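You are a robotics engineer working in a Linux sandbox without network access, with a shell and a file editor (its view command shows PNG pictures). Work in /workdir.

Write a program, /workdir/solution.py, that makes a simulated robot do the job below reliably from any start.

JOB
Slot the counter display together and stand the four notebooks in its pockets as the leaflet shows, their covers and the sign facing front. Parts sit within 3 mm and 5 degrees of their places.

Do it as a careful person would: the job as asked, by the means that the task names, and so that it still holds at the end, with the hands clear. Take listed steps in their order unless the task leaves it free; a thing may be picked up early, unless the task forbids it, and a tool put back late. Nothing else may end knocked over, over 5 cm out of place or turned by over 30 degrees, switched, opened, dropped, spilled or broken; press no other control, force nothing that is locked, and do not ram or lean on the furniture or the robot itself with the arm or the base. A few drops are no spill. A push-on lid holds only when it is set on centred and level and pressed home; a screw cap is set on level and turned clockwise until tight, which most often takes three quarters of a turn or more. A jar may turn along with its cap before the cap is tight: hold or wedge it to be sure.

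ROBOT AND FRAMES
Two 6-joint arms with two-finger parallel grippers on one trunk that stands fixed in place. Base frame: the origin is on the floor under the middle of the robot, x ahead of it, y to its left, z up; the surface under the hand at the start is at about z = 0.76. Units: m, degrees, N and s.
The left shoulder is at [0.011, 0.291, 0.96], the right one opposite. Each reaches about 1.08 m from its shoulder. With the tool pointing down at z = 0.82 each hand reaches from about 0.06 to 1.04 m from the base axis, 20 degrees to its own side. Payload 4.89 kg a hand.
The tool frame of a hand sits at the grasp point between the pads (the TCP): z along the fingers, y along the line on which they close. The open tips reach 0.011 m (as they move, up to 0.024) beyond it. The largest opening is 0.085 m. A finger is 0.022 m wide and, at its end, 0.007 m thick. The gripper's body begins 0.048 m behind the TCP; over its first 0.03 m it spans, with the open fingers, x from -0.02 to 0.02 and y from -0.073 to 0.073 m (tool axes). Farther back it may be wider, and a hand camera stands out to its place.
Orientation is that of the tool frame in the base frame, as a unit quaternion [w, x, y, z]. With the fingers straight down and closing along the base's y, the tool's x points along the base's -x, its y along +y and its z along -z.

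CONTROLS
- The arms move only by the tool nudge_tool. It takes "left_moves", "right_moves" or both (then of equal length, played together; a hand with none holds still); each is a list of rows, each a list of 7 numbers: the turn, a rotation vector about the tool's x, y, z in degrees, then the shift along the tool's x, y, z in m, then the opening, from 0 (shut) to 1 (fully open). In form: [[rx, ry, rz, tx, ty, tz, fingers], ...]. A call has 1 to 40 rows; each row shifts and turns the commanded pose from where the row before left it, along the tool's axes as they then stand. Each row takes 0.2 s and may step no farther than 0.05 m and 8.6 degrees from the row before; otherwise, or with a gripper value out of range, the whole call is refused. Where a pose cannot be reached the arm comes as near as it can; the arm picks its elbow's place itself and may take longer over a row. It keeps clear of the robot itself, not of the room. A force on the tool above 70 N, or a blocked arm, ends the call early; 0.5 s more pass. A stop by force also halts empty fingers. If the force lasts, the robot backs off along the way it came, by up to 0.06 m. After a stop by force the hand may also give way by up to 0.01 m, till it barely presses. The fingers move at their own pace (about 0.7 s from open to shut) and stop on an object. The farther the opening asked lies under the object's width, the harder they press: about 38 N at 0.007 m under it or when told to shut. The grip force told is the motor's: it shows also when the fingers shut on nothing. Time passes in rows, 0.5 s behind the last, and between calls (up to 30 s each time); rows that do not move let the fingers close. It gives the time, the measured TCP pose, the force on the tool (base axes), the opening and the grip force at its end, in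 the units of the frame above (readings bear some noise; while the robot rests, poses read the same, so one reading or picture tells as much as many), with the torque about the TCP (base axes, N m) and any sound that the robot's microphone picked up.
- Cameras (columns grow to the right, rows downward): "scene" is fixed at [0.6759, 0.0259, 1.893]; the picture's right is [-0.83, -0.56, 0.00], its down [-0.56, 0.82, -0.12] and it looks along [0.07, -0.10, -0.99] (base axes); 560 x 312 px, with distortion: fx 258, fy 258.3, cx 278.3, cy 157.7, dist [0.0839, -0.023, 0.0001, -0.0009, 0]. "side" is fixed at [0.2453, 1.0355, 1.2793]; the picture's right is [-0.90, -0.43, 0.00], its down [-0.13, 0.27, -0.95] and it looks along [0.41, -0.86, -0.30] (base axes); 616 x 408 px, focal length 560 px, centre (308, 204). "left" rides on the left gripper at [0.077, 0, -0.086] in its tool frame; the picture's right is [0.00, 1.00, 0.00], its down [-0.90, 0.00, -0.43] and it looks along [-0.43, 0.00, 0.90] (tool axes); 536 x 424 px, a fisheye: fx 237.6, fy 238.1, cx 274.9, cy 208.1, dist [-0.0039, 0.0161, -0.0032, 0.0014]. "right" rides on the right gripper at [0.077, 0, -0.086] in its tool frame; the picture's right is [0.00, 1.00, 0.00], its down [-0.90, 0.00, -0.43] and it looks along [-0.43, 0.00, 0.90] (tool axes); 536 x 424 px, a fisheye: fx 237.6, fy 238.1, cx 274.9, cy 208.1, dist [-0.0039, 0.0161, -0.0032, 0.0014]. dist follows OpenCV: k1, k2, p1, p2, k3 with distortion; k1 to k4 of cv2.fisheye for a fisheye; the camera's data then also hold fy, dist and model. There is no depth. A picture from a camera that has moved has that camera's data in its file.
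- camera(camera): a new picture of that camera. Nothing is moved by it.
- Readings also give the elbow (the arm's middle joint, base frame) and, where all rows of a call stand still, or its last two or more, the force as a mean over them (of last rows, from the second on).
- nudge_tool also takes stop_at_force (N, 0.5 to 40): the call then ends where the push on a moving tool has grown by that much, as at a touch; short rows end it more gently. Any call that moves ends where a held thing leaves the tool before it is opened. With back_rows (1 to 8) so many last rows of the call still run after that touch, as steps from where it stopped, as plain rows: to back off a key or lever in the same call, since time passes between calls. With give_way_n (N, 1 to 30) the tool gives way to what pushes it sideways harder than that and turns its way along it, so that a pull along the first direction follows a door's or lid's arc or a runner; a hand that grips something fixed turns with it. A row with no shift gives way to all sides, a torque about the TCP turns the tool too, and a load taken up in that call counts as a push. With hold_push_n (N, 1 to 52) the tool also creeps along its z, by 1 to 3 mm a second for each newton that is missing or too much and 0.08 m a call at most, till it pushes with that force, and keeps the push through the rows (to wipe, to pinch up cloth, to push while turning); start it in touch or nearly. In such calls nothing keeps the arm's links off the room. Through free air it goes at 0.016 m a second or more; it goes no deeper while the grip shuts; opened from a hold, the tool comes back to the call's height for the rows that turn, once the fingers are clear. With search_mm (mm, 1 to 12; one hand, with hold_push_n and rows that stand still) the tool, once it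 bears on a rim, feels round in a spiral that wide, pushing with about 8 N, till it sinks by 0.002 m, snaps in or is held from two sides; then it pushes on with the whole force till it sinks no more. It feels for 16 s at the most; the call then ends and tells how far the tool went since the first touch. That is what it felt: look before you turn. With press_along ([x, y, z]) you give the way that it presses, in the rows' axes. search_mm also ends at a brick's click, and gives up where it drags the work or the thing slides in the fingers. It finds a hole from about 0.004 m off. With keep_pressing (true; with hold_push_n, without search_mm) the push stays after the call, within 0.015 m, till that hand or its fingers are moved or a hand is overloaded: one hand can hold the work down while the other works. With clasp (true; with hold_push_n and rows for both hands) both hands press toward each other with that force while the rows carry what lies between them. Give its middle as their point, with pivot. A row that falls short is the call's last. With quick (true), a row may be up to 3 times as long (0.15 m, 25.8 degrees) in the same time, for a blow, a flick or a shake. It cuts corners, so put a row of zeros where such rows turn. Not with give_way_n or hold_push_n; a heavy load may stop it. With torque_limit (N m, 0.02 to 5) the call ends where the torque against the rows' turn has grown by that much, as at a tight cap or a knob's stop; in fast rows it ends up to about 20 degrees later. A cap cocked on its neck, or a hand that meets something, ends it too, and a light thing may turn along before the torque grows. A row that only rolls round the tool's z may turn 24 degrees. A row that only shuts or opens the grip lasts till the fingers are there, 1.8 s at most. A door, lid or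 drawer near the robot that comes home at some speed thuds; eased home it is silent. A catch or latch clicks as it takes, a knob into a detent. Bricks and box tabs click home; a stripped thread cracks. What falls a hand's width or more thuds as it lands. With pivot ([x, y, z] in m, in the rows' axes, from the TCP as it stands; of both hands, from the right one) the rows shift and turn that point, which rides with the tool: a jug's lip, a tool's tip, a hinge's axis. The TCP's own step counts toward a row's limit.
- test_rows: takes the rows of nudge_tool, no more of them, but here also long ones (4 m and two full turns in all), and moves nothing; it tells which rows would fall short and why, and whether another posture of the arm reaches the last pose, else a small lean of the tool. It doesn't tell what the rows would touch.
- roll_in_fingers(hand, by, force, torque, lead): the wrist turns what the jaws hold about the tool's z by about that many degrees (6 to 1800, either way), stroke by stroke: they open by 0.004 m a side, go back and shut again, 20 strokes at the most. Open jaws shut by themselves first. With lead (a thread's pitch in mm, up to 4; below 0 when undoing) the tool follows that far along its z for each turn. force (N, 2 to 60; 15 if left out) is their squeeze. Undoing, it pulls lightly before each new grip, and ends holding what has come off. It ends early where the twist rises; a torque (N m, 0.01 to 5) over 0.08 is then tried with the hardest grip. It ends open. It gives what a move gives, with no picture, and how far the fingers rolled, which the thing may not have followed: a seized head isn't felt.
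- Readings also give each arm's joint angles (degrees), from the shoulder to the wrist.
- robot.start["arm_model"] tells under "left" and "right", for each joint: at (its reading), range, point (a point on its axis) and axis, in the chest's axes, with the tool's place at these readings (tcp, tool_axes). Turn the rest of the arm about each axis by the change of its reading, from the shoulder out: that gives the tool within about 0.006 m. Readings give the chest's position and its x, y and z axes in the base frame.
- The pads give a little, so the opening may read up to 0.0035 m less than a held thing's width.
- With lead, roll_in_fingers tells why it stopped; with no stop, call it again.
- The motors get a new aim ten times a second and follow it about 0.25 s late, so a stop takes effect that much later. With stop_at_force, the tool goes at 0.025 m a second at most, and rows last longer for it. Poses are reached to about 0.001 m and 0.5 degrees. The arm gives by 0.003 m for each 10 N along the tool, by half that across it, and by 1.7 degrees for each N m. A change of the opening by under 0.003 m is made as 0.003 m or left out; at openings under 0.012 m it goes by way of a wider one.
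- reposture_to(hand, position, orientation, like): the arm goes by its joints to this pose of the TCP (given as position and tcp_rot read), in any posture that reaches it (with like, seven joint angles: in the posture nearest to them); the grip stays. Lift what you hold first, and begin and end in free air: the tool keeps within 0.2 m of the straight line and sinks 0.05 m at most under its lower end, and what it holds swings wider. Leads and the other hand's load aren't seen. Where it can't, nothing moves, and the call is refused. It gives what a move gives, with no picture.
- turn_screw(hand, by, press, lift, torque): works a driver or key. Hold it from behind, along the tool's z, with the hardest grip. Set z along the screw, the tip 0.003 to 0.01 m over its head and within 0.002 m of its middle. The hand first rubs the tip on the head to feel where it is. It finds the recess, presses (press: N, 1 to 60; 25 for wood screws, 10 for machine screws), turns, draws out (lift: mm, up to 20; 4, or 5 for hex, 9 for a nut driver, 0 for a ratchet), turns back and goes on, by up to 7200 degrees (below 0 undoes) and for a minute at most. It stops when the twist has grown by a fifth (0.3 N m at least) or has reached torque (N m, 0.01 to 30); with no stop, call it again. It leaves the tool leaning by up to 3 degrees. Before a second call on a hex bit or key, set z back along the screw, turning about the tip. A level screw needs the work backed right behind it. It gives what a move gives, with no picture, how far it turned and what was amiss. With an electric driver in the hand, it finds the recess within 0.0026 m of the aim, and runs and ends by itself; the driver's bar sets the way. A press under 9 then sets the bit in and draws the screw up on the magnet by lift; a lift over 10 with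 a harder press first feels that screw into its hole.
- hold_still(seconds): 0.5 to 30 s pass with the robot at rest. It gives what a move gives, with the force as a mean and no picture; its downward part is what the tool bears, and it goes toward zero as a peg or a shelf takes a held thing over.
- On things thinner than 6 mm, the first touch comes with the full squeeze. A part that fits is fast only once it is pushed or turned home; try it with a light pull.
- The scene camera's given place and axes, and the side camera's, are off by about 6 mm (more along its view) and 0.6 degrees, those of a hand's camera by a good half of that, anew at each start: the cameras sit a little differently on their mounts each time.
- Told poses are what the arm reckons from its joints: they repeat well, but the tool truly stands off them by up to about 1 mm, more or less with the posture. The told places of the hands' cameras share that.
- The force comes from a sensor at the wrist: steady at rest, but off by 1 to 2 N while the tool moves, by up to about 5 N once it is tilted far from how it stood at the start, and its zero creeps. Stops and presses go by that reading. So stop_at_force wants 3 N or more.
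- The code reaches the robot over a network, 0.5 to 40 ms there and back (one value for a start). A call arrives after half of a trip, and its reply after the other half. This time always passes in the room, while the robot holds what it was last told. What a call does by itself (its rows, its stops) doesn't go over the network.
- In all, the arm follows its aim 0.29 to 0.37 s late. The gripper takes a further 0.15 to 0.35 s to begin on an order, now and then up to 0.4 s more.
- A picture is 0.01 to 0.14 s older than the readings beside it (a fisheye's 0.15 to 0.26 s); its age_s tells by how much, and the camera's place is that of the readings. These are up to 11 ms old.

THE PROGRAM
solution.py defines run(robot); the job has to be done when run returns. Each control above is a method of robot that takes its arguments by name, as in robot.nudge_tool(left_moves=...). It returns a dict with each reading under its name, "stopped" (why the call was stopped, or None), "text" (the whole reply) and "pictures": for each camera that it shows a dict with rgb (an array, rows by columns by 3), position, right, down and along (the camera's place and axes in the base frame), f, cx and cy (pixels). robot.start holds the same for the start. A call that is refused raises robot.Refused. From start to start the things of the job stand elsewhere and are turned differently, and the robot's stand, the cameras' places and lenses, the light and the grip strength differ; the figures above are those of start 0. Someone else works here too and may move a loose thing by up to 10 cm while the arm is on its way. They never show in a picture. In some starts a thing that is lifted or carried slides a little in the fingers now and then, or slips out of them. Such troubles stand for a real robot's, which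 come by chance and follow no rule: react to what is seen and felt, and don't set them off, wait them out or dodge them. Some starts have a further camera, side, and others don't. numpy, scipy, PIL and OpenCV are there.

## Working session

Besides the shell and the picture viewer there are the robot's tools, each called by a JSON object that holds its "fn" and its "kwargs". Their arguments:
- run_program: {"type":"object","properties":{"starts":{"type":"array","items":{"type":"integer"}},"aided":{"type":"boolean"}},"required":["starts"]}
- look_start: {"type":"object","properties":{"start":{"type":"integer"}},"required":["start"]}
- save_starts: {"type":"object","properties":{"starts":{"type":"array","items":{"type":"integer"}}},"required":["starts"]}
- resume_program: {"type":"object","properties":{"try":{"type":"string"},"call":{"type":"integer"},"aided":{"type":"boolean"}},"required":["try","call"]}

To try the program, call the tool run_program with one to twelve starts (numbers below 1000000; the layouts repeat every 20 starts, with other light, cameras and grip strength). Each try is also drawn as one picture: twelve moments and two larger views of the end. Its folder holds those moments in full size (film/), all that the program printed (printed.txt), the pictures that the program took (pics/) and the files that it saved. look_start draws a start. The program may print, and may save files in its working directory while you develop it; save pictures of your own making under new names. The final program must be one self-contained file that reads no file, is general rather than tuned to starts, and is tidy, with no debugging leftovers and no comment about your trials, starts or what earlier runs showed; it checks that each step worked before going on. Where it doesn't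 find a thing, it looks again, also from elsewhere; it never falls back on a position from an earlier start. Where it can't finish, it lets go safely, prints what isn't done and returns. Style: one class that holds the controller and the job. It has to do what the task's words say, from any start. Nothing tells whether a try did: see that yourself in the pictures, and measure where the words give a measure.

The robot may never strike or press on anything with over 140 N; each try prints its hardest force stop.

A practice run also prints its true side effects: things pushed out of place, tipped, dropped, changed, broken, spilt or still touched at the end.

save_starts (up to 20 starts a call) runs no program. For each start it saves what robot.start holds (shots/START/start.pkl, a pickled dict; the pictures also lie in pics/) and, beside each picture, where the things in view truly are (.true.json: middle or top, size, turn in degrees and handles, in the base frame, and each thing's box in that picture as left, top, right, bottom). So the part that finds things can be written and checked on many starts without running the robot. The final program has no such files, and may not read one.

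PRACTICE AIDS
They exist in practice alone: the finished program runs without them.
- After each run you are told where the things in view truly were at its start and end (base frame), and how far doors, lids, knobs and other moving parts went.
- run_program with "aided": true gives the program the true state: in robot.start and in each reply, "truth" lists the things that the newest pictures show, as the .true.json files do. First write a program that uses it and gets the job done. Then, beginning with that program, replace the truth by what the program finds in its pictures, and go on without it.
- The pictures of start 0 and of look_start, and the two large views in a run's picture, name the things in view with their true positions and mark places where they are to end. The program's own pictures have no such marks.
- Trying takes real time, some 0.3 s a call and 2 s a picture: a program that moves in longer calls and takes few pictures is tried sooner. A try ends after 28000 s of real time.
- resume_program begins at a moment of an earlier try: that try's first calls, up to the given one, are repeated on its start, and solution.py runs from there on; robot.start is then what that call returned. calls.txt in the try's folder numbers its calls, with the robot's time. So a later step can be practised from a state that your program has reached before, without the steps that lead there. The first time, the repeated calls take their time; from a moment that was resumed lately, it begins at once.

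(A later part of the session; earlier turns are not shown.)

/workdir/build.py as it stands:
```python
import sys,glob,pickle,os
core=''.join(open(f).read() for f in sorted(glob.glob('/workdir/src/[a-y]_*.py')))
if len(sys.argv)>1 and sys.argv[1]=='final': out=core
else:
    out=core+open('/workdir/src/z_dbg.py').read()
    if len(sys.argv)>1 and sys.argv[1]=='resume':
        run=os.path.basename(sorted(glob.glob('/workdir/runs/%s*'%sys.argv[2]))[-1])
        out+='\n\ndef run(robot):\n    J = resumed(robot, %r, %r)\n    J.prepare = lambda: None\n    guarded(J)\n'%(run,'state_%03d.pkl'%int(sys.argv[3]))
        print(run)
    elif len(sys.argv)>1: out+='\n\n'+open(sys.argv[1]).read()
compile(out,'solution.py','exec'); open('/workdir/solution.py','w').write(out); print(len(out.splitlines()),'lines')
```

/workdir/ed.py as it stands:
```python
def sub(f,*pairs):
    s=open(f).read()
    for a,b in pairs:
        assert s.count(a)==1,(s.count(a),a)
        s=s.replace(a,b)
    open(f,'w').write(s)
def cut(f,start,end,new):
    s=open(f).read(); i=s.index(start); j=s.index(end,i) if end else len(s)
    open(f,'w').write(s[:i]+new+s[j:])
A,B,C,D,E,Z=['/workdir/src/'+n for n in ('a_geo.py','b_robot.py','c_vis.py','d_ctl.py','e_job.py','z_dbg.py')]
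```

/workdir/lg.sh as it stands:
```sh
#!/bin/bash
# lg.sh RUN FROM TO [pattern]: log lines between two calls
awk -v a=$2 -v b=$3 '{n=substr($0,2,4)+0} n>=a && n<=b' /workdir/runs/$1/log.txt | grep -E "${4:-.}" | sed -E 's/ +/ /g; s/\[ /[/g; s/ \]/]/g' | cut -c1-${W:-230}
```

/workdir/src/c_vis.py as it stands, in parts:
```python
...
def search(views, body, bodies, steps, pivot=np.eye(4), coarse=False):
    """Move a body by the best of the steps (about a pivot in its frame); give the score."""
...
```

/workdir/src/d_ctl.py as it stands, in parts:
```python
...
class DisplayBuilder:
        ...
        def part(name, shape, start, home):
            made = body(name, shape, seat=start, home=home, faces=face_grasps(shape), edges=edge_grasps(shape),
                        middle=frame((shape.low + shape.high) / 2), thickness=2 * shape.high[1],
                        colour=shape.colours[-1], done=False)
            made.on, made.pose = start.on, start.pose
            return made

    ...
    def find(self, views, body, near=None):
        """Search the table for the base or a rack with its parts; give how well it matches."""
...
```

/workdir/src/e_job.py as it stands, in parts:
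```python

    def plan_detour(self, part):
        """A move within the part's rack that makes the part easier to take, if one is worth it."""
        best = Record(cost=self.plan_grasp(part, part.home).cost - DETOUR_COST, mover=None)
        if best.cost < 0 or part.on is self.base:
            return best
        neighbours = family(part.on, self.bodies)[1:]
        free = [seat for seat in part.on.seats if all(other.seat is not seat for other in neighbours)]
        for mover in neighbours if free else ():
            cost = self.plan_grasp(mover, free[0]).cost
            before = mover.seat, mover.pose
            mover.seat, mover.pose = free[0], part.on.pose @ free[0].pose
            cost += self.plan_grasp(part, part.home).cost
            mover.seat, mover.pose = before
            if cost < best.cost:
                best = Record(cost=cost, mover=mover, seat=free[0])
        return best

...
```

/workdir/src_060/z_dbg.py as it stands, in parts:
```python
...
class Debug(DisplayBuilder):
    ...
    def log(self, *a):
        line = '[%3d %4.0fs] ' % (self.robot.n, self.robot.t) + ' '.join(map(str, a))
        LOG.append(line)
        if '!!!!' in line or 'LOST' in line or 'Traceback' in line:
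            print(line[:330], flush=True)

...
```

```bash
cd /workdir && cat runs/061_start148/printed.txt | tail -30; cat src/z_dbg.py | sed -n 1,319p
```

```text
[138    0s] Traceback (most recent call last):
  File "solution.py", line 2717, in guarded
    J.work()
    ~~~~~~^^
  File "solution.py", line 2417, in work
    self.build()
    ~~~~~~~~~~^^
  File "solution.py", line 2389, in build
    detour = self.plan_detour(part)
  File "solution.py", line 1615, in plan_detour
    free = [


# ================================================================ DEBUG APPENDIX (not in the final program)
import os, pickle, sys, time, traceback
np.set_printoptions(precision=2, suppress=True, linewidth=200)
LOG = []


def all_bodies(J):
    return [J.base] + J.racks + J.parts + [J.leaflet]


def all_seats(J):
    return [s for r in J.racks for s in r.seats] + [p.home for p in J.parts]


def dump_state(J):
    B, S = all_bodies(J), all_seats(J)
    idx = lambda L, x: next((i for i, y in enumerate(L) if y is x), None)
    return dict(bodies=[dict(pose=b.pose.copy(), on=idx(B, b.on), seat=idx(S, getattr(b, 'seat', None)), done=getattr(b, 'done', None), flat=getattr(b, 'play', None) is FLAT_PLAY) for b in B],
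                used=[idx(B, b) for b in J.bodies], table=J.table, aim=dict(J.aim), opening=dict(J.opening),
                held={h: v and dict(vars(v), part=idx(B, v.part)) for h, v in J.held.items()},
                mounts={h: m.pose.copy() for h, m in J.mounts.items()},
                reading={k: v for k, v in J.reading.items() if k not in ('pictures', 'truth')})


def load_state(J, d):
    B, S = all_bodies(J), all_seats(J)
    for b, e in zip(B, d['bodies']):
        b.pose, b.on = e['pose'].copy(), None if e['on'] is None else B[e['on']]
        if e['done'] is not None:
            b.seat, b.done = None if e['seat'] is None else S[e['seat']], e['done']
            b.play = FLAT_PLAY if e.get('flat') else FREE_PLAY
    J.bodies = [B[i] for i in d['used']]
    J.table, J.aim, J.opening, J.reading = d['table'], dict(d['aim']), dict(d['opening']), d['reading']
    J.held = {h: v and Record(**dict(v, part=B[v['part']])) for h, v in d['held'].items()}
    for h in HANDS:
        J.mounts[h].pose = d['mounts'][h].copy()


def yaw_of(pose):
    return np.degrees(np.arctan2(pose[1, 0], pose[0, 0]))


def mmdeg(pose):
    s = to_step(pose)
    return '%s %s' % (s[:3] / MM, s[3:] / DEG)


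class Spy:
    def __init__(self, robot):
        self.robot, self.start, self.Refused, self.n, self.truth, self.t = robot, robot.start, robot.Refused, 0, None, 0
        self.known = {}

    def __getattr__(self, name):
        def call(**k):
            r = getattr(self.robot, name)(**k)
            self.n += 1
            self.t = r.get('time', self.t)
            if r.get('truth'):
                self.truth = r['truth']
                for t in self.truth:
                    if 'holder' in t['name'] or 'base' in t['name']:
                        old = self.known.get(t['name'], t)
                        if np.linalg.norm(np.subtract(t['centre'], old['centre'])) > 0.0035 or abs(t['yaw'] - old['yaw']) > 1.5:
                            LOG.append('[%3d %4.0fs] ### MOVED %s %s %s -> %s %s' % (self.n, self.t, t['name'], old['centre'], old['yaw'], t['centre'], t['yaw']))
                    self.known[t['name']] = t
            return r
        return call


class Debug(DisplayBuilder):
    depth, npic, ncase = 0, 0, 0

    def log(self, *a):
        line = '[%3d %4.0fs] ' % (self.robot.n, self.robot.t) + ' '.join(map(str, a))
        LOG.append(line)
        if '!!!!' in line or 'LOST' in line or 'Traceback' in line:
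            print(line[:330], flush=True)

    def case(self, kind, state, **more):
        if hasattr(self, "run_dir"):
            return
        self.ncase += 1
        pickle.dump(dict(kind=kind, before=state, after=dump_state(self), **more), open('case_%03d_%s.pkl' % (self.ncase, kind), 'wb'))

    def look(self, hand):
        view = super().look(hand)
        self.npic += 1
        view.index = self.npic
        lens = dict(view.lens, rgb=cv2.imencode('.png', view.lens['rgb'])[1])
        pickle.dump(dict(lens=lens, hand=hand, balls=view.balls, truth=self.robot.truth), open('view_%03d.pkl' % self.npic, 'wb'))
        return view

    def send(self, paths, **options):
        r = super().send(paths, **options)
        self.watch(paths)
        for hand, poses in paths.items():
            e = inverse(poses[-1]) @ self.tool(hand)
            d, a = apart(poses[-1], self.tool(hand))
            lines = [l for l in self.reading['text'].split('\n') if l.split(':')[0] not in self.reading and l.strip()]
            if getattr(self, 'tipping', None) and len(paths) == 2:
                self.log('  arc', hand, self.force(hand), (r or '')[:50], self.tool(hand)[:3, 3] / MM, self.where(self.tipping))
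            elif (r and not (options.get('stop_at_force') and 'changed by' in r and (self.held[hand] or not self.opening[hand]))) or (not r and (d > 2.5 * MM or a > 0.8)) or lines:
                self.log('  send', hand, len(poses), {k: v for k, v in options.items() if k != 'press_along'}, 'err', mmdeg(e), 'F', self.force(hand), 'gap %.1f' % (self.gap(hand) / MM), (r or '')[:110], [l[:200] for l in lines if not r or r not in l])
        return r

    def watch(self, paths):
        seen = self.__dict__.setdefault('seen', {})
        for t in self.robot.truth or []:
            if 'display notebook' in t['name']:
                part = next(p for p in self.parts if p.name.split()[0] == t['name'].split()[0])
                old = seen.get(t['name'])
                if old and (np.linalg.norm(np.subtract(t['centre'], old['centre'])) > 0.0025 or abs(t.get('tilt', 0) - old.get('tilt', 0)) > 1.5) and part.on:
                    room = {h: body_clearance(self.robot_balls(h), part, 0.3) / MM for h in HANDS}
                    self.log('### NUDGED', part.name, old['centre'], old.get('tilt'), '->', t['centre'], t.get('tilt'), list(paths), 'room %.0f %.0f' % tuple(room.values()))
                    old = None
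                seen[t['name']] = (old or t) if part.on else None

    def versus(self, body):
        if not self.robot.truth:
            return ''
        key = body.name.replace('rack', 'holder').split()
        c = carry(body.pose, (body.shape.low + body.shape.high) / 2)
        T = [t for t in self.robot.truth if key[-1] in t['name'] and (key[0] in t['name'] or key[-1] == 'cheek') and ('holder' in t['name']) == ('holder' in key)]
        if not T:
            return ''
        t = min(T, key=lambda t: np.linalg.norm(c - t['centre']))
        return 'vs truth %s yaw %.1f tilt %s' % ((c - t['centre']) / MM, (yaw_of(body.pose) - t['yaw'] + 45) % 90 - 45, t.get('tilt'))

    def find(self, views, body, near=None):
        s = dump_state(self)
        r = super().find(views, body, near)
        self.case('find', s, views=[v.index for v in views], body=body.name, near=near)
        self.log('find', body.name, 'score %.2f' % r, body.pose[:3, 3] / MM, '%.1f' % yaw_of(body.pose), self.versus(body), 'case', self.ncase)
        return r

    def locate(self, views, body):
        s, p = dump_state(self), body.pose
        r = super().locate(views, body)
        self.case('locate', s, views=[v.index for v in views], body=body.name)
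        m = family(body, self.bodies)
        self.log('locate', body.name, r, 'agree', agreement(views, m, self.bodies, np.eye(4)[None])[:, 0], 'sup', np.array([b.support for b in m]), 'moved', mmdeg(inverse(p) @ body.pose), self.versus(body), 'case', self.ncase)
        return r

    def calibrate(self, hand):
        s, n = dump_state(self), self.npic
        try:
            return super().calibrate(hand)
        finally:
            self.case('calibrate', s, views=list(range(n + 1, self.npic + 1)), hand=hand)
            self.log('calibrate', hand, mmdeg(self.mounts[hand].pose), 'base', self.base.pose[:3, 3] / MM, 'sup %.2f' % self.base.support, self.versus(self.base), 'case', self.ncase)

    def measure_hold(self, hand, seat):
        s, n, hold = dump_state(self), self.npic, self.held[hand]
        p, b = hold.pose, seat.on.pose
        try:
            super().measure_hold(hand, seat)
        finally:
            self.case('hold', s, views=list(range(n + 1, self.npic + 1)), hand=hand, seat=[i for i, x in enumerate(all_seats(self)) if x is seat][0])
            part = hold.part
            self.log('hold', part.name, 'vs seat', mmdeg(inverse(seat.on.pose @ seat.pose) @ part.pose), '| in hand', mmdeg(inverse(p) @ hold.pose), '| holder', mmdeg(inverse(b) @ seat.on.pose), 'sup %.2f %.2f' % (part.support, seat.on.support), 'case', self.ncase)

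    def lower(self, hand, seat, level, force):
        f, part = self.force(hand), self.held[hand].part
        super().lower(hand, seat, level, force)
        self.log('lower', force, 'vs seat', mmdeg(inverse(seat.on.pose @ seat.pose) @ part.pose), 'dF', self.force(hand) - f)

    def pressing_way(self, hand, part, corner, rise):
        w = super().pressing_way(hand, part, corner, rise)
        joints, ease = solve_joints(self.arms[hand], w)
        self.log('way', hand, part.name, 'z', w[2][:3, 2], 'y', w[2][:3, 1], 'tip', carry(inverse(self.base.pose) @ w[2], (0, 0, finger_tip(0))) / MM, 'room', self.clearances(hand, joints, 0.0, self.robot_balls(OTHER[hand]), part).min(1) / MM)
        return w

    def draw_out(self, hand, seat):
        f = self.held[hand].unloaded
        super().draw_out(hand, seat)
        self.log('draw_out', bool(self.held[hand]), 'dF', self.force(hand) - f)

    def straighten(self, part):
        line = (part.name, mmdeg(inverse(part.seat.on.pose @ part.seat.pose) @ part.pose), self.versus(part))
        r = super().straighten(part)
        self.log('!!! straightened' if r else 'left alone', *line)
        return r

    def press(self, tools, force):
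        r = super().press(tools, force)
        self.log('press', force / MM, r / MM, *['%s %.1f d %s F %s' % (h, (inverse(t) @ self.tool(h))[2, 3] / t[2, 2] / MM, (self.tool(h) - t)[:2, 3] / MM, self.force(h)) for h, t in tools.items()], (self.reading['stopped'] or '')[:34])
        return r

    def seated(self, views, part):
        s = dump_state(self)
        r = super().seated(views, part)
        self.case('seated', s, views=[v.index for v in views], body=part.name)
        self.log('seated', part.name, r, mmdeg(inverse(part.seat.on.pose @ part.seat.pose) @ part.pose), 'sup %.2f' % part.support, self.versus(part), 'case', self.ncase)
        return r

    def finals(self, word):
        self.robot.camera(camera='scene')
        T = self.robot.truth or []
        T = T + [t for k, t in self.robot.known.items() if all(u['name'] != k for u in T)]
        B = [t for t in T if t['name'] == 'display base']
        for p in self.parts if B else []:
            home = shift(*B[0]['centre'][:2], TABLE) @ turn('z', B[0]['yaw'] + 90) @ p.home.pose
            c = carry(home, (p.shape.low + p.shape.high) / 2)
            t = min(T, key=lambda t: np.linalg.norm(c - t['centre']) + (p.name.split()[-1] not in t['name']))
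            self.log(word, p.name, (t['centre'] - c) / MM, 'tilt', t.get('tilt'), t['foot_top_z'])

    def settle(self):
        pickle.dump(dump_state(self), open('state_%03d.pkl' % self.robot.n, 'wb'))
        self.log('=== SETTLE')
        self.finals('before')
        super().settle()

    def get_past(self, hand, seat):
        r = super().get_past(hand, seat)
        self.log('!!! get_past', r)
        return r

    def grip(self, part, plan):
        hand = plan.hand
        try:
            super().grip(part, plan)
        except RuntimeError:
            self.log('missed gap %.1f' % (self.gap(hand) / MM))
            raise
        g = self.held[hand].grasp
        self.log('grip', hand, 'x %d z %d lean %d flip %d' % (g[0, 3] / MM, (g[2, 3] - part.shape.high[2]) / MM, round(np.degrees(np.arctan2(g[0, 2], -g[2, 2]))), g[1, 1] < 0), 'gap %.1f force %s' % (self.gap(hand) / MM, self.reading[hand + '_grasp_force']), 'final', plan.final)

    def hunt(self, views, part, spot):
        s = dump_state(self)
        r = super().hunt(views, part, spot)
        self.case('trace', s, views=[v.index for v in views], body=part.name, spot=spot)
        pickle.dump(dump_state(self), open('state_%03d.pkl' % self.robot.n, 'wb'))
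        self.log('!!! hunt', part.name, r[0], 'lead %.0f' % (np.linalg.norm(r[1] - spot) / MM), 'at', (part.pose @ part.middle)[:3, 3] / MM, 'normal', part.pose[:3, 1], 'up', part.pose[:3, 2], 'sup %.2f' % part.support, self.versus(part), 'case', self.ncase)
        return r

    def sight(self, views, part):
        s, p = dump_state(self), part.pose @ part.middle
        r = super().sight(views, part)
        if True:
            self.case('sight', s, views=[v.index for v in views], body=part.name)
            self.log('sight', r, part.name, mmdeg(inverse(p) @ part.pose @ part.middle), 'match %.2f sup %.2f' % (self.match(views, [part]), part.support), self.versus(part), 'case', self.ncase)
        return r

    def tip_up(self, part, plan):
        self.log('!!! tip_up', plan.hand, 'along', plan.tipping.hinge[:3, 0], 'cost %.2f' % plan.cost, 'final', plan.grip.final, 'stop z', plan.stop[0][:3, 2], 'y', plan.stop[0][:3, 1], 'push z', plan.push[0][:3, 2], 'y', plan.push[0][:3, 1])
        self.tipping = part
        try:
            super().tip_up(part, plan)
        finally:
            self.tipping = None

    def where(self, part):
        key = part.name.split()
        T = [t for t in self.robot.truth or [] if key[-1] in t['name'] and (key[0] in t['name'] or key[-1] == 'cheek') and 'holder' not in t['name']]
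        t = T and min(T, key=lambda t: np.linalg.norm((part.pose @ part.middle)[:3, 3] - t['centre']))
        return t and (t['centre'], t.get('tilt'), t['yaw'], t['foot_top_z'])

    def touch_down(self, hand, tool, clear):
        super().touch_down(hand, tool, clear)
        self.log('touch_down', hand, (self.tool(hand) - tool)[:3, 3] / MM, self.force(hand))

    def take(self, part, plan):
        self.log('take', plan.hand, 'edges' if plan.kind.sink else 'faces', 'F', self.force('left'), self.force('right'))
        super().take(part, plan)

    def drag(self, plan):
        self.log('!!! drag', plan.hand, plan.start[:3, 3] / MM, plan.start[:3, 2], plan.start[:3, 1], plan.step / MM, plan.press)
        super().drag(plan)

    def hand_over(self, giver, seat):
        pickle.dump(dump_state(self), open('state_%03d.pkl' % self.robot.n, 'wb'))
        self.log('!!! hand_over from', giver)
        super().hand_over(giver, seat)

    def move(self, part, seat):
        pickle.dump(dump_state(self), open('state_%03d.pkl' % self.robot.n, 'wb'))
        plan = self.plan_grasp(part, seat)
        g = getattr(plan, 'grasp', np.eye(4))
        self.log('=== MOVE', part.name, 'to', seat.on.name, getattr(plan, 'hand', None), 'x %d z %d lean %d flip %d cost %.2f' % (g[0, 3] / MM, (g[2, 3] - part.shape.high[2]) / MM, round(np.degrees(np.arctan2(g[0, 2], -g[2, 2]))), g[1, 1] < 0, plan.cost))
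        try:
            return super().move(part, seat)
        except Exception as e:
            self.log('!!! FAIL', repr(e))
            raise


def guarded(J):
    try:
        J.work()
    except Exception:
        J.log(traceback.format_exc())
    pickle.dump(dump_state(J), open('state_end.pkl', 'wb'))
    try:
        J.finals('final')
    except Exception:
        print(traceback.format_exc())
    J.log('END')
    sys.stdout.flush()
    open('log.txt', 'w').write('\n'.join(LOG) + '\n')


def run(robot):
    pickle.dump({k: v for k, v in robot.start.items()}, open('start.pkl', 'wb'))
    guarded(Debug(Spy(robot)))


def resumed(robot, run, state):
    start = pickle.load(open('/workdir/runs/%s/start.pkl' % run, 'rb'))
    spy = Spy(robot)
    spy.start = start
    J = Debug(spy)
    pickle.dump(start, open('start.pkl', 'wb'))
    d = pickle.load(open('/workdir/runs/%s/%s' % (run, state), 'rb'))
    load_state(J, d.get('after', d))
    if state.startswith('state_') and state[6:9].isdigit():
        spy.n = int(state[6:9])
    return J
```

```bash
cd /workdir && python3 - <<'E'
from ed import *
sub(Z,("    def get_past(self, hand, seat):","""    def plan_detour(self, part):
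        return super().plan_detour(part) if part.on else Record(mover=None)

    def get_past(self, hand, seat):"""))
E
python3 build.py resume 060_start148 138; ls runs/060_start148/state_*; ./lg.sh 060_start148 120 150 | cut -c1-220
```

```text
060_start148
2754 lines
runs/060_start148/state_033.pkl
runs/060_start148/state_065.pkl
runs/060_start148/state_081.pkl
runs/060_start148/state_093.pkl
runs/060_start148/state_126.pkl
runs/060_start148/state_138.pkl
runs/060_start148/state_151.pkl
runs/060_start148/state_164.pkl
runs/060_start148/state_176.pkl
runs/060_start148/state_188.pkl
runs/060_start148/state_199.pkl
runs/060_start148/state_212.pkl
runs/060_start148/state_224.pkl
runs/060_start148/state_239.pkl
runs/060_start148/state_251.pkl
runs/060_start148/state_263.pkl
runs/060_start148/state_end.pkl
[120 394s] way right middle cheek z [0.34 0. -0.94] y [0. 1. 0.] tip [13.65 0. 99.73] room [30. 30. 30.]
[124 403s] send right 12 {'stop_at_force': 40} err [-1.59 0.36 -4.79] [-0.29 -0.44 0.37] F [-3.9 0.7 8.9] gap 0.0 []
[124 403s] press [0. 0. -9.] [-3.9] right -3.9 d [-0.15 0.35] F [-3.9 0.7 8.9] 
[126 407s] === MOVE right cheek to base right x 6 z -15 lean 15 flip 0 cost 0.20
[128 411s] locate cheek rack True agree [0.86 0.66] sup [0.64 0.77] moved [0.07 -0.97 0.03] [-0.03 -0.02 -0.4] vs truth [-1.67 -0.68 -1.08] yaw -0.6 tilt 0 case 26
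[131 418s] locate cheek rack True agree [0.76 0.68] sup [0.68 0.81] moved [-0.16 -0.05 1.48] [0.07 -0.01 -0.2] vs truth [-1.83 -0.73 0.41] yaw -0.8 tilt 0 case 27
[134 424s] grip right x 6 z -15 lean 15 flip 0 gap 4.1 force 34.4 final True
[136 432s] !!! DROP right cheek carry 0.71 [8.38 -145.48 142.37]
[138 435s] !!! FAIL RuntimeError('the right cheek left the fingers')
[138 435s] === MOVE right cheek to base None x 0 z -96 lean 180 flip 0 cost inf
```

{"fn": "resume_program", "kwargs": {"try": "060_start148", "call": 138, "aided": true}}

```text
start 148: the program ran to its end; ended at 1844 s after 465 calls; force stops 0; side effects: none; picture: runs/062_start148/film.png
truly, at the start (base frame, m): plywood cheek middle [0.854, -0.052, 0.816], turned -92.0 degrees; plywood cheek middle [0.852, -0.092, 0.816], turned -92.0 degrees; plywood cheek middle [0.851, -0.132, 0.816], turned -92.0 degrees; low cross panel middle [0.682, 0.385, 0.795], turned -64.0 degrees; medium cross panel middle [0.727, 0.407, 0.808], turned -64.0 degrees; tall cross panel middle [0.772, 0.429, 0.82], turned -64.0 degrees; display sign middle [0.815, 0.449, 0.881], turned -64.0 degrees; green display notebook middle [0.696, -0.253, 0.841], turned -104.0 degrees; purple display notebook middle [0.745, -0.266, 0.841], turned -104.0 degrees; red display notebook middle [0.793, -0.278, 0.841], turned -104.0 degrees; orange display notebook middle [0.842, -0.29, 0.841], turned -104.0 degrees; notebook holder middle [0.769, -0.272, 0.781], turned -104.0 degrees; panel holder middle [0.75, 0.418, 0.775], turned -64.0 degrees; display base middle [0.85, 0.12, 0.785], turned -90.0 degrees
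truly, at the end (base frame, m): plywood cheek middle [0.85, 0.22, 0.812], turned -90.0 degrees; plywood cheek middle [0.85, 0.117, 0.812], turned -90.0 degrees; plywood cheek middle [0.85, 0.014, 0.812], turned -90.0 degrees; low cross panel middle [0.818, 0.118, 0.808], turned -90.0 degrees; medium cross panel middle [0.834, 0.118, 0.82], turned -90.0 degrees; tall cross panel middle [0.85, 0.118, 0.833], turned -90.0 degrees; display sign middle [0.88, 0.118, 0.893], turned -90.0 degrees; green display notebook middle [0.826, 0.067, 0.853], turned -90.0 degrees; purple display notebook middle [0.842, 0.066, 0.883], turned -90.0 degrees; red display notebook middle [0.825, 0.169, 0.853], turned -90.0 degrees; orange display notebook middle [0.842, 0.169, 0.883], turned -90.0 degrees
the right cheek left the fingers; trying again
The display is complete.
```

```bash
cd /workdir && W=200 ./lg.sh 062_start148 138 190 | cut -c1-200 | head -50; ls runs/060_start152/state_*; python3 build.py resume 060_start152 354
```

```text
[138 0s] === MOVE right cheek to base None x 0 z -96 lean 180 flip 0 cost inf
[150 521s] locate base True agree [0.85 0.65] sup [0.72 0.67 0.64] moved [-1.13 0.44 -0.13] [-0.11 0.07 0.04] vs truth [-1.2 -0.32 -1.37] yaw -0.1 tilt 0 case 1
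[150 521s] locate notebook rack True agree [0.85 0.65] sup [0.72 0.62 0.8 0.83 0.79] moved [0.06 0.05 0.07] [0.1 0.13 0.26] vs truth [-1.45 -0.44 -1.12] yaw -0.3 tilt 0 case 2
[150 521s] locate cheek rack True agree [0.92 0.71] sup [0.7] moved [0.87 -0.66 -2.5] [-0.06 -0.03 -0.27] vs truth [-1.01 -0.42 -2.09] yaw -0.1 tilt 0 case 3
[150 521s] !!! hunt right cheek True lead 150 at [995.08 -86.29 760.9] normal [0. -0. 1.] up [1. -0.04 -0.] sup 0.78 vs truth [0.08 -1.29 -1.1] yaw -18.3 tilt 90 case 4
[163 573s] locate base True agree [0.89 0.73] sup [0.76 0.67 0.71] moved [1.25 0.17 -0.14] [-0.21 -0. -0.49] vs truth [0.05 -0.05 -1.51] yaw -0.6 tilt 0 case 5
[163 573s] locate notebook rack True agree [0.69 0.61] sup [0.68 0.78 0.79 0.7 0.79] moved [-0.49 -0.16 0.65] [-0.06 -0.03 0.12] vs truth [-1.45 0.07 -0.47] yaw -0.2 tilt 0 case 6
[163 573s] locate cheek rack True agree [0.91 0.67] sup [0.77] moved [1.61 0.43 0.87] [-0.01 0.01 -0.] vs truth [0.63 -0.07 -1.22] yaw -0.1 tilt 0 case 7
[163 573s] !!! hunt right cheek True lead 2 at [993.56 -86. 760.88] normal [-0. 0. 1.] up [1. -0.04 0.] sup 0.81 vs truth [-1.44 -1. -1.12] yaw -18.5 tilt 90 case 8
[164 593s] take right edges F [-0.2 -0.2 -0.5] [0.8 0.3 0.7]
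[167 625s] sight True right cheek [-0.11 0.55 1.27] [-0.05 -0.32 0.08] match 0.81 sup 0.83 vs truth [-0.18 -1.16 -0.57] yaw -18.9 tilt 90 case 9
[170 631s] send right 11 {'stop_at_force': 3} err [-0.89 0.34 -4.13] [-0. -0.1 -0.2] F [-0.7 0.9 1.2] gap 63.2 stopped in row 7 (right hand): the force on the tool changed by as much as was asked; the
[171 632s] send right 3 {} err [-1.72 0.54 -2.73] [-0. -0.1 -0.2] F [-0.9 1.1 4.5] gap 50.0 []
[171 632s] grip right x 0 z -87 lean 180 flip 1 gap 50.0 force 37.8 final False
[172 635s] send right 8 {'stop_at_force': 8} err [0.52 0.1 2.75] [-0. -0.07 -0.14] F [0.1 0. -1.] gap 50.0 []
[173 640s] draw_out True dF [0.3 0.7 -0.6]
[173 640s] !!! hand_over from right
[174 642s] send right 28 {} err [70.87 -303.85 201.07] [19.64 41.78 36.88] F [0.7 0. -0.1] gap 38.4 stopped in row 4 (right hand): the held thing left the tool; the commanded pose is now the measured 
[174 642s] !!! FAIL RuntimeError('the right cheek left the fingers')
[174 642s] === MOVE right cheek to base None x 0 z -96 lean 180 flip 0 cost inf
[185 717s] locate base True agree [0.87 0.7] sup [0.64 0.56 0.67] moved [-0.98 0.12 0.63] [0.18 0.09 0.34] vs truth [-0.89 -0. -0.87] yaw -0.2 tilt 0 case 10
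[185 717s] locate cheek rack True agree [0.91 0.69] sup [0.7] moved [-0.87 0.17 -0.31] [0.03 0.02 -0.27] vs truth [-0.23 0.14 -1.52] yaw -0.4 tilt 0 case 11
[185 717s] !!! hunt right cheek True lead 27 at [993.65 -80.88 760.88] normal [0. 0. 1.] up [1. -0.03 -0.] sup 0.74 vs truth [-1.35 -0.88 -1.12] yaw 0.1 tilt 90 case 12
[188 741s] take right edges F [-0.1 -0.1 -0.2] [0.2 0.4 0.4]
runs/060_start152/state_034.pkl
runs/060_start152/state_064.pkl
runs/060_start152/state_096.pkl
runs/060_start152/state_126.pkl
runs/060_start152/state_161.pkl
runs/060_start152/state_200.pkl
runs/060_start152/state_226.pkl
runs/060_start152/state_260.pkl
runs/060_start152/state_291.pkl
runs/060_start152/state_314.pkl
runs/060_start152/state_339.pkl
runs/060_start152/state_354.pkl
runs/060_start152/state_365.pkl
runs/060_start152/state_375.pkl
runs/060_start152/state_387.pkl
runs/060_start152/state_399.pkl
runs/060_start152/state_413.pkl
runs/060_start152/state_426.pkl
runs/060_start152/state_442.pkl
runs/060_start152/state_454.pkl
runs/060_start152/state_469.pkl
runs/060_start152/state_483.pkl
runs/060_start152/state_497.pkl
runs/060_start152/state_511.pkl
runs/060_start152/state_524.pkl
runs/060_start152/state_525.pkl
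runs/060_start152/state_end.pkl
060_start152
2754 lines
```

{"fn": "resume_program", "kwargs": {"try": "060_start152", "call": 354, "aided": true}}

```text
start 152: the program ran to its end; ended at 3663 s after 337 calls; force stops 0; side effects: none; picture: runs/063_start152/film.png
truly, at the start (base frame, m): plywood cheek middle [0.757, -0.106, 0.816], turned -96.0 degrees; plywood cheek middle [0.753, -0.146, 0.816], turned -96.0 degrees; plywood cheek middle [0.749, -0.186, 0.816], turned -96.0 degrees; low cross panel middle [0.567, 0.355, 0.795], turned -96.0 degrees; medium cross panel middle [0.616, 0.35, 0.808], turned -96.0 degrees; tall cross panel middle [0.666, 0.344, 0.82], turned -96.0 degrees; display sign middle [0.713, 0.339, 0.881], turned -96.0 degrees; green display notebook middle [0.579, -0.304, 0.841], turned -85.0 degrees; purple display notebook middle [0.629, -0.3, 0.841], turned -85.0 degrees; red display notebook middle [0.679, -0.295, 0.841], turned -85.0 degrees; orange display notebook middle [0.729, -0.291, 0.841], turned -85.0 degrees; panel holder middle [0.641, 0.347, 0.775], turned -96.0 degrees; notebook holder middle [0.654, -0.298, 0.781], turned -85.0 degrees; display base middle [0.75, 0.07, 0.785], turned -90.0 degrees; cheek holder middle [0.753, -0.146, 0.773], turned -96.0 degrees
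truly, at the end (base frame, m): plywood cheek middle [0.75, 0.17, 0.812], turned -90.0 degrees; plywood cheek middle [0.75, 0.067, 0.812], turned -90.0 degrees; plywood cheek middle [0.75, -0.035, 0.812], turned -90.0 degrees; low cross panel middle [0.718, 0.068, 0.808], turned -90.0 degrees; medium cross panel middle [0.734, 0.068, 0.82], turned -90.0 degrees; tall cross panel middle [0.75, 0.067, 0.834], turned -90.0 degrees; display sign middle [0.562, 0.357, 0.88], turned -96.0 degrees; green display notebook middle [0.725, 0.017, 0.853], turned -90.0 degrees; purple display notebook middle [0.739, 0.016, 0.883], turned -90.0 degrees; red display notebook middle [0.726, 0.119, 0.853], turned -90.0 degrees; orange display notebook middle [0.764, 0.1, 0.889], turned -54.0 degrees; panel holder middle [0.641, 0.347, 0.775], turned -96.0 degrees; notebook holder middle [0.654, -0.298, 0.781], turned -85.0 degrees
the orange notebook cannot be taken up; trying again
the fingers missed the orange notebook; trying again
the orange notebook is lost; trying again
the orange notebook is lost; trying again
the orange notebook is lost; trying again
Giving up: the orange notebook is lost.
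Not in place: orange notebook, sign
```

```bash
cd /workdir && W=230 ./lg.sh 063_start152 354 700 | cut -c1-230 | grep -v "locate" | head -70
```

```text
[354 0s] === MOVE orange notebook to base None x 0 z -146 lean 180 flip 0 cost inf
[364 1012s] !!! hunt orange notebook False lead 0 at [776.06 134.8 926.26] normal [0.98 0.19 0.05] up [-0.02 -0.19 0.98] sup 0.58 vs truth [12.06 34.8 37.26] yaw -24.6 tilt 59 case 4
[381 1141s] !!! hunt orange notebook True lead 51 at [751.92 89.66 856.63] normal [0.88 0.37 0.29] up [-0.02 -0.59 0.81] sup 0.56 vs truth [-12.08 -10.34 -32.37] yaw -2.9 tilt 59 case 8
[381 1141s] !!! FAIL LookupError('the orange notebook cannot be taken up')
[381 1141s] === MOVE orange notebook to base None x 0 z -146 lean 180 flip 0 cost inf
[394 1250s] !!! hunt orange notebook True lead 318 at [532.86 320.43 911.16] normal [0.99 -0.17 0.01] up [-0.02 -0.05 1.] sup 0.77 vs truth [-231.14 220.43 22.16] yaw 44.5 tilt 59 case 12
[408 1307s] !!! hunt orange notebook True lead 300 at [740.83 104.06 911.62] normal [0.62 0. 0.78] up [0.78 0.1 -0.62] sup 0.69 vs truth [-23.17 4.06 22.62] yaw -31.4 tilt 59 case 14
[409 1325s] take right faces F [-0.5 0.2 -0.5] [-0.9 -0.4 -0.3]
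[414 1358s] sight False orange notebook [-0. -0. 0.] [0. -0. 0.] match 0.27 sup 0.04 vs truth [-23.17 4.06 22.62] yaw -31.4 tilt 59 case 15
[419 1367s] missed gap 20.0
[419 1367s] !!! FAIL RuntimeError('the fingers missed the orange notebook')
[419 1367s] === MOVE orange notebook to base right x 0 z -144 lean 135 flip 1 cost 6.23
[432 1437s] !!! hunt orange notebook False lead 0 at [740.83 104.06 911.62] normal [0.62 0. 0.78] up [0.78 0.1 -0.62] sup 0.41 vs truth [-23.17 4.06 22.62] yaw -31.4 tilt 59 case 19
[442 1542s] !!! hunt orange notebook False lead 0 at [740.83 104.06 911.62] normal [0.62 0. 0.78] up [0.78 0.1 -0.62] sup 0.30 vs truth [-23.17 4.06 22.62] yaw -31.4 tilt 59 case 23
[454 1639s] !!! hunt orange notebook True lead 211 at [775.97 3.72 870.82] normal [-0.71 -0.02 -0.7] up [0.68 -0.27 -0.68] sup 0.63 vs truth [11.97 -96.28 -18.18] yaw 43.4 tilt 59 case 27
[465 1683s] !!! hunt orange notebook False lead 0 at [775.97 3.72 870.82] normal [-0.71 -0.02 -0.7] up [0.68 -0.27 -0.68] sup 0.23 vs truth [11.97 -96.28 -18.18] yaw 43.4 tilt 59 case 30
[479 1795s] !!! hunt orange notebook False lead 0 at [775.97 3.72 870.82] normal [-0.71 -0.02 -0.7] up [0.68 -0.27 -0.68] sup 0.66 vs truth [11.97 -96.28 -18.18] yaw 43.4 tilt 59 case 34
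[492 1922s] !!! hunt orange notebook False lead 0 at [775.97 3.72 870.82] normal [-0.71 -0.02 -0.7] up [0.68 -0.27 -0.68] sup 0.38 vs truth [11.97 -96.28 -18.18] yaw 43.4 tilt 59 case 37
[492 1922s] !!! FAIL LookupError('the orange notebook is lost')
[492 1922s] === MOVE orange notebook to base None x 0 z -146 lean 180 flip 0 cost inf
[502 2019s] !!! hunt orange notebook False lead 0 at [775.97 3.72 870.82] normal [-0.71 -0.02 -0.7] up [0.68 -0.27 -0.68] sup 0.44 vs truth [11.97 -96.28 -18.18] yaw 43.4 tilt 59 case 40
[513 2126s] !!! hunt orange notebook False lead 0 at [775.97 3.72 870.82] normal [-0.71 -0.02 -0.7] up [0.68 -0.27 -0.68] sup 0.40 vs truth [11.97 -96.28 -18.18] yaw 43.4 tilt 59 case 43
[525 2226s] !!! hunt orange notebook False lead 0 at [775.97 3.72 870.82] normal [-0.71 -0.02 -0.7] up [0.68 -0.27 -0.68] sup 0.50 vs truth [11.97 -96.28 -18.18] yaw 43.4 tilt 59 case 46
[537 2338s] !!! hunt orange notebook False lead 0 at [775.97 3.72 870.82] normal [-0.71 -0.02 -0.7] up [0.68 -0.27 -0.68] sup 0.72 vs truth [11.97 -96.28 -18.18] yaw 43.4 tilt 59 case 50
[549 2469s] !!! hunt orange notebook False lead 0 at [775.97 3.72 870.82] normal [-0.71 -0.02 -0.7] up [0.68 -0.27 -0.68] sup 0.62 vs truth [11.97 -96.28 -18.18] yaw 43.4 tilt 59 case 53
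[549 2469s] !!! FAIL LookupError('the orange notebook is lost')
[549 2469s] === MOVE orange notebook to base None x 0 z -146 lean 180 flip 0 cost inf
[564 2582s] !!! hunt orange notebook False lead 0 at [775.97 3.72 870.82] normal [-0.71 -0.02 -0.7] up [0.68 -0.27 -0.68] sup 0.43 vs truth [11.97 -96.28 -18.18] yaw 43.4 tilt 59 case 56
[579 2698s] !!! hunt orange notebook False lead 0 at [775.97 3.72 870.82] normal [-0.71 -0.02 -0.7] up [0.68 -0.27 -0.68] sup 0.61 vs truth [11.97 -96.28 -18.18] yaw 43.4 tilt 59 case 59
[591 2797s] !!! hunt orange notebook True lead 140 at [764.62 20.03 869.1] normal [-0.81 -0.01 -0.58] up [0.58 0.02 -0.81] sup 0.64 vs truth [0.62 -79.97 -19.9] yaw -35.1 tilt 59 case 62
[603 2845s] !!! hunt orange notebook False lead 0 at [764.62 20.03 869.1] normal [-0.81 -0.01 -0.58] up [0.58 0.02 -0.81] sup 0.38 vs truth [0.62 -79.97 -19.9] yaw -35.1 tilt 59 case 65
[615 2957s] !!! hunt orange notebook False lead 0 at [764.62 20.03 869.1] normal [-0.81 -0.01 -0.58] up [0.58 0.02 -0.81] sup 0.48 vs truth [0.62 -79.97 -19.9] yaw -35.1 tilt 59 case 69
[626 3086s] !!! hunt orange notebook False lead 0 at [764.62 20.03 869.1] normal [-0.81 -0.01 -0.58] up [0.58 0.02 -0.81] sup 0.59 vs truth [0.62 -79.97 -19.9] yaw -35.1 tilt 59 case 72
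[626 3086s] !!! FAIL LookupError('the orange notebook is lost')
[626 3086s] === MOVE orange notebook to base None x 0 z -146 lean 180 flip 0 cost inf
[638 3191s] !!! hunt orange notebook False lead 0 at [764.62 20.03 869.1] normal [-0.81 -0.01 -0.58] up [0.58 0.02 -0.81] sup 0.28 vs truth [0.62 -79.97 -19.9] yaw -35.1 tilt 59 case 75
[651 3300s] !!! hunt orange notebook False lead 0 at [764.62 20.03 869.1] normal [-0.81 -0.01 -0.58] up [0.58 0.02 -0.81] sup 0.35 vs truth [0.62 -79.97 -19.9] yaw -35.1 tilt 59 case 78
[661 3391s] !!! hunt orange notebook False lead 0 at [764.62 20.03 869.1] normal [-0.81 -0.01 -0.58] up [0.58 0.02 -0.81] sup 0.62 vs truth [0.62 -79.97 -19.9] yaw -35.1 tilt 59 case 81
[675 3502s] !!! hunt orange notebook False lead 0 at [764.62 20.03 869.1] normal [-0.81 -0.01 -0.58] up [0.58 0.02 -0.81] sup 0.44 vs truth [0.62 -79.97 -19.9] yaw -35.1 tilt 59 case 85
[689 3636s] !!! hunt orange notebook False lead 0 at [764.62 20.03 869.1] normal [-0.81 -0.01 -0.58] up [0.58 0.02 -0.81] sup 0.51 vs truth [0.62 -79.97 -19.9] yaw -35.1 tilt 59 case 88
[689 3636s] !!! FAIL LookupError('the orange notebook is lost')
[691 3663s] final left cheek [0. -2. 0.] tilt 2 [0.764, 0.86]
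[691 3663s] final middle cheek [0. -2. 0.] tilt 2 [0.764, 0.86]
[691 3663s] final right cheek [0. -1. 0.] tilt 2 [0.764, 0.86]
[691 3663s] final low panel [0. -1. 0.5] tilt 1 [0.78, 0.836]
[691 3663s] final medium panel [0. -1. -0.] tilt 1 [0.78, 0.86]
[691 3663s] final tall panel [0. -2. 1.5] tilt 1 [0.78, 0.888]
[691 3663s] final green notebook [-0.75 -0.5 0.] tilt 0 [0.78, 0.926]
[691 3663s] final red notebook [0.25 -1.5 0.] tilt 0 [0.78, 0.926]
[691 3663s] final purple notebook [-2.75 -1.5 0.] tilt 5 [0.81, 0.956]
[691 3663s] final orange notebook [22.25 -20.5 6.] tilt 59 [0.814, 0.964]
[691 3663s] final sign [-218. 288. -12.5] tilt 3 [0.768, 0.993]
[691 3663s] END
```

View /workdir/runs/063_start152/film.png

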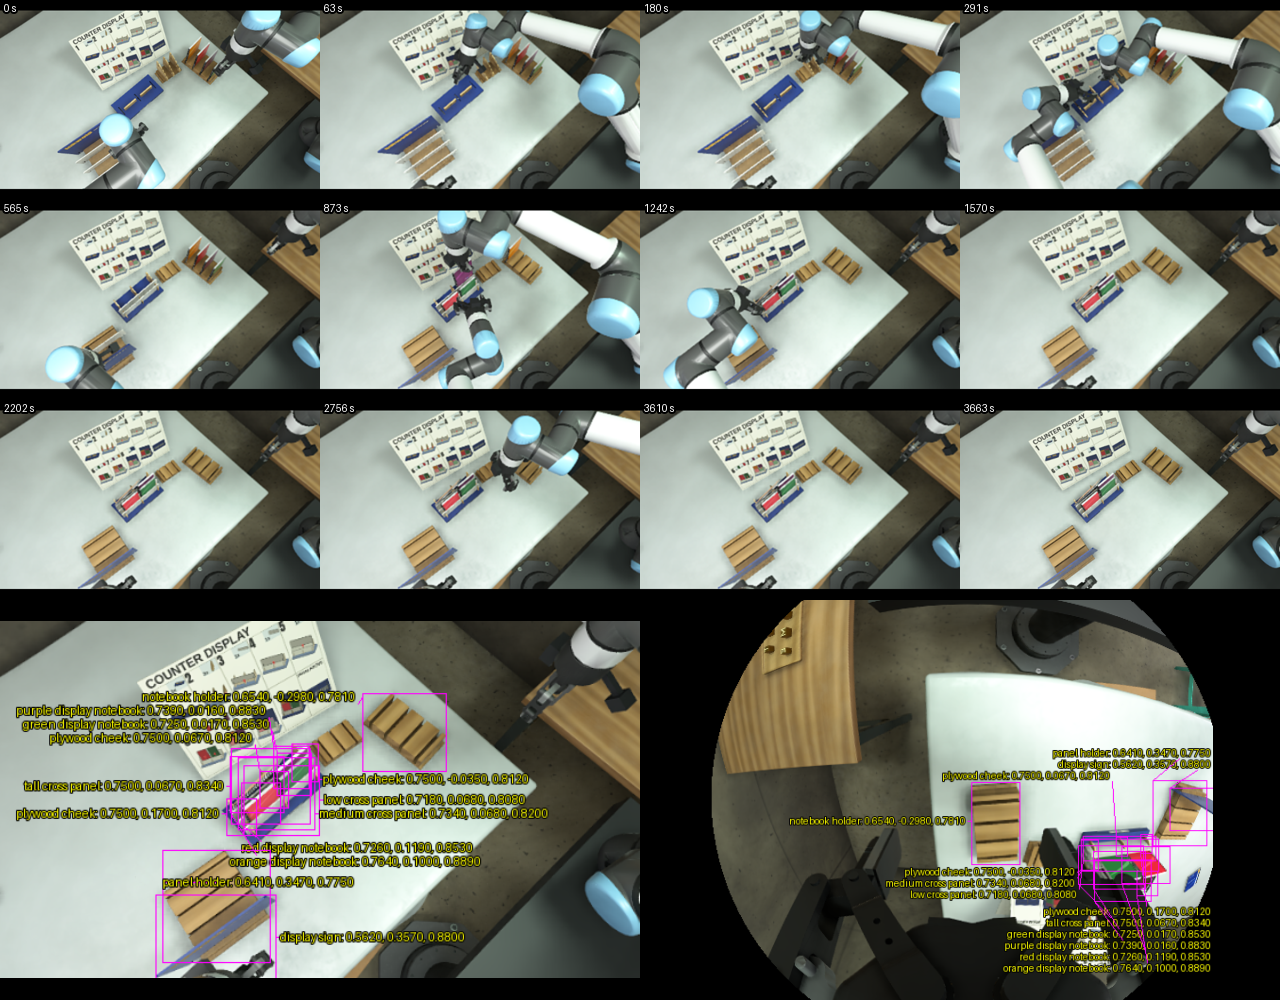

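```bash
cd /workdir && python3 - <<'E'
import glob,re,collections
rows=[]
for f in sorted(glob.glob('runs/0[4-6]*/log.txt')):
    L=open(f).read().split('\n')
    for i,l in enumerate(L):
        if '] take ' in l:
            ctx='plain'
            for k in range(i-1,max(0,i-40),-1):
                if '!!! tip_up' in L[k]: ctx='tip';break
                if '!!! hand_over' in L[k]: ctx='hand';break
                if '!!! hunt' in L[k]: break
            s=None;res=None
            for m in L[i+1:i+14]:
                if '] sight ' in m and s is None: s=m
                if '] grip ' in m: res='ok';break
                if 'missed gap' in m: res='miss';break
                if 'FAIL' in m: res='fail';break
            if s:
                mm=re.search(r'sight (\w+) (.*?) \[.*match ([\d.]+) sup ([\d.]+)',s)
                if mm: rows.append((f[5:17],ctx,l.split()[-0:][3:6],mm.group(1),mm.group(2),float(mm.group(3)),float(mm.group(4)),res,s[s.find('vs truth'):][:50]))
print(collections.Counter((r[1],r[3],r[7]) for r in rows))
for r in rows:
    if r[3]=='False': print(r)
E
```

```text
Counter({('plain', 'True', 'ok'): 42, ('hand', 'True', 'ok'): 26, ('plain', 'True', 'miss'): 8, ('plain', 'False', 'miss'): 5, ('plain', 'False', 'ok'): 5, ('tip', 'True', 'miss'): 4, ('tip', 'True', 'ok'): 4, ('hand', 'False', 'ok'): 2, ('tip', 'False', 'miss'): 1})
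('040_start42/', 'plain', ['right', 'faces', 'F'], 'False', 'orange notebook', 0.16, 0.37, 'miss', 'vs truth [  2.99 -29.44  41.55] yaw 1.0 tilt 90 ca')
('041_start42/', 'plain', ['left', 'faces', 'F'], 'False', 'orange notebook', 0.17, 0.27, 'miss', 'vs truth [-2.75 19.58 41.55] yaw 2.0 tilt 90 case ')
('043_start105', 'plain', ['right', 'faces', 'F'], 'False', 'orange notebook', 0.52, 0.64, 'ok', 'vs truth [-1.49 -0.43 -0.17] yaw 0.6 tilt 3 case 8')
('046_start114', 'plain', ['left', 'faces', 'F'], 'False', 'purple notebook', 0.51, 0.33, 'ok', 'vs truth [-2.55 13.59  2.36] yaw 1.0 tilt 6 case 1')
('046_start114', 'hand', ['right', 'faces', 'F'], 'False', 'purple notebook', 0.49, 0.62, 'ok', 'vs truth [ 0.03 -1.44 -1.53] yaw 0.4 tilt 69 case ')
('051_start117', 'tip', ['left', 'faces', 'F'], 'False', 'purple notebook', 0.25, 0.31, 'miss', 'vs truth [-53.34  24.17  67.07] yaw -0.4 tilt 90 c')
('058_start143', 'plain', ['right', 'faces', 'F'], 'False', 'green notebook', 0.5, 0.21, 'ok', 'vs truth [-0.46 -0.16 -1.13] yaw -5.7 tilt 90 case')
('058_start143', 'plain', ['right', 'faces', 'F'], 'False', 'purple notebook', 0.39, 0.06, 'ok', 'vs truth [ 0.77  0.05 -1.57] yaw 27.6 tilt 90 case')
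('058_start147', 'plain', ['left', 'faces', 'F'], 'False', 'orange notebook', 0.19, 0.0, 'miss', 'vs truth [-37.59 -10.45  35.05] yaw -14.0 tilt 90 ')
('058_start147', 'plain', ['left', 'faces', 'F'], 'False', 'orange notebook', 0.18, 0.2, 'miss', 'vs truth [-38.21 -10.41  35.46] yaw -15.4 tilt 90 ')
('060_start147', 'plain', ['left', 'faces', 'F'], 'False', 'medium panel', 0.7, 0.63, 'ok', 'vs truth [ 0.61  1.09 -1.11] yaw 0.5 tilt 0 case 5')
('060_start151', 'hand', ['right', 'faces', 'F'], 'False', 'purple notebook', 0.5, 0.5, 'ok', 'vs truth [ 0.81  0.79 -0.98] yaw -0.0 tilt 22 case')
('063_start152', 'plain', ['right', 'faces', 'F'], 'False', 'orange notebook', 0.27, 0.04, 'miss', 'vs truth [-23.17   4.06  22.62] yaw -31.4 tilt 59 ')
```

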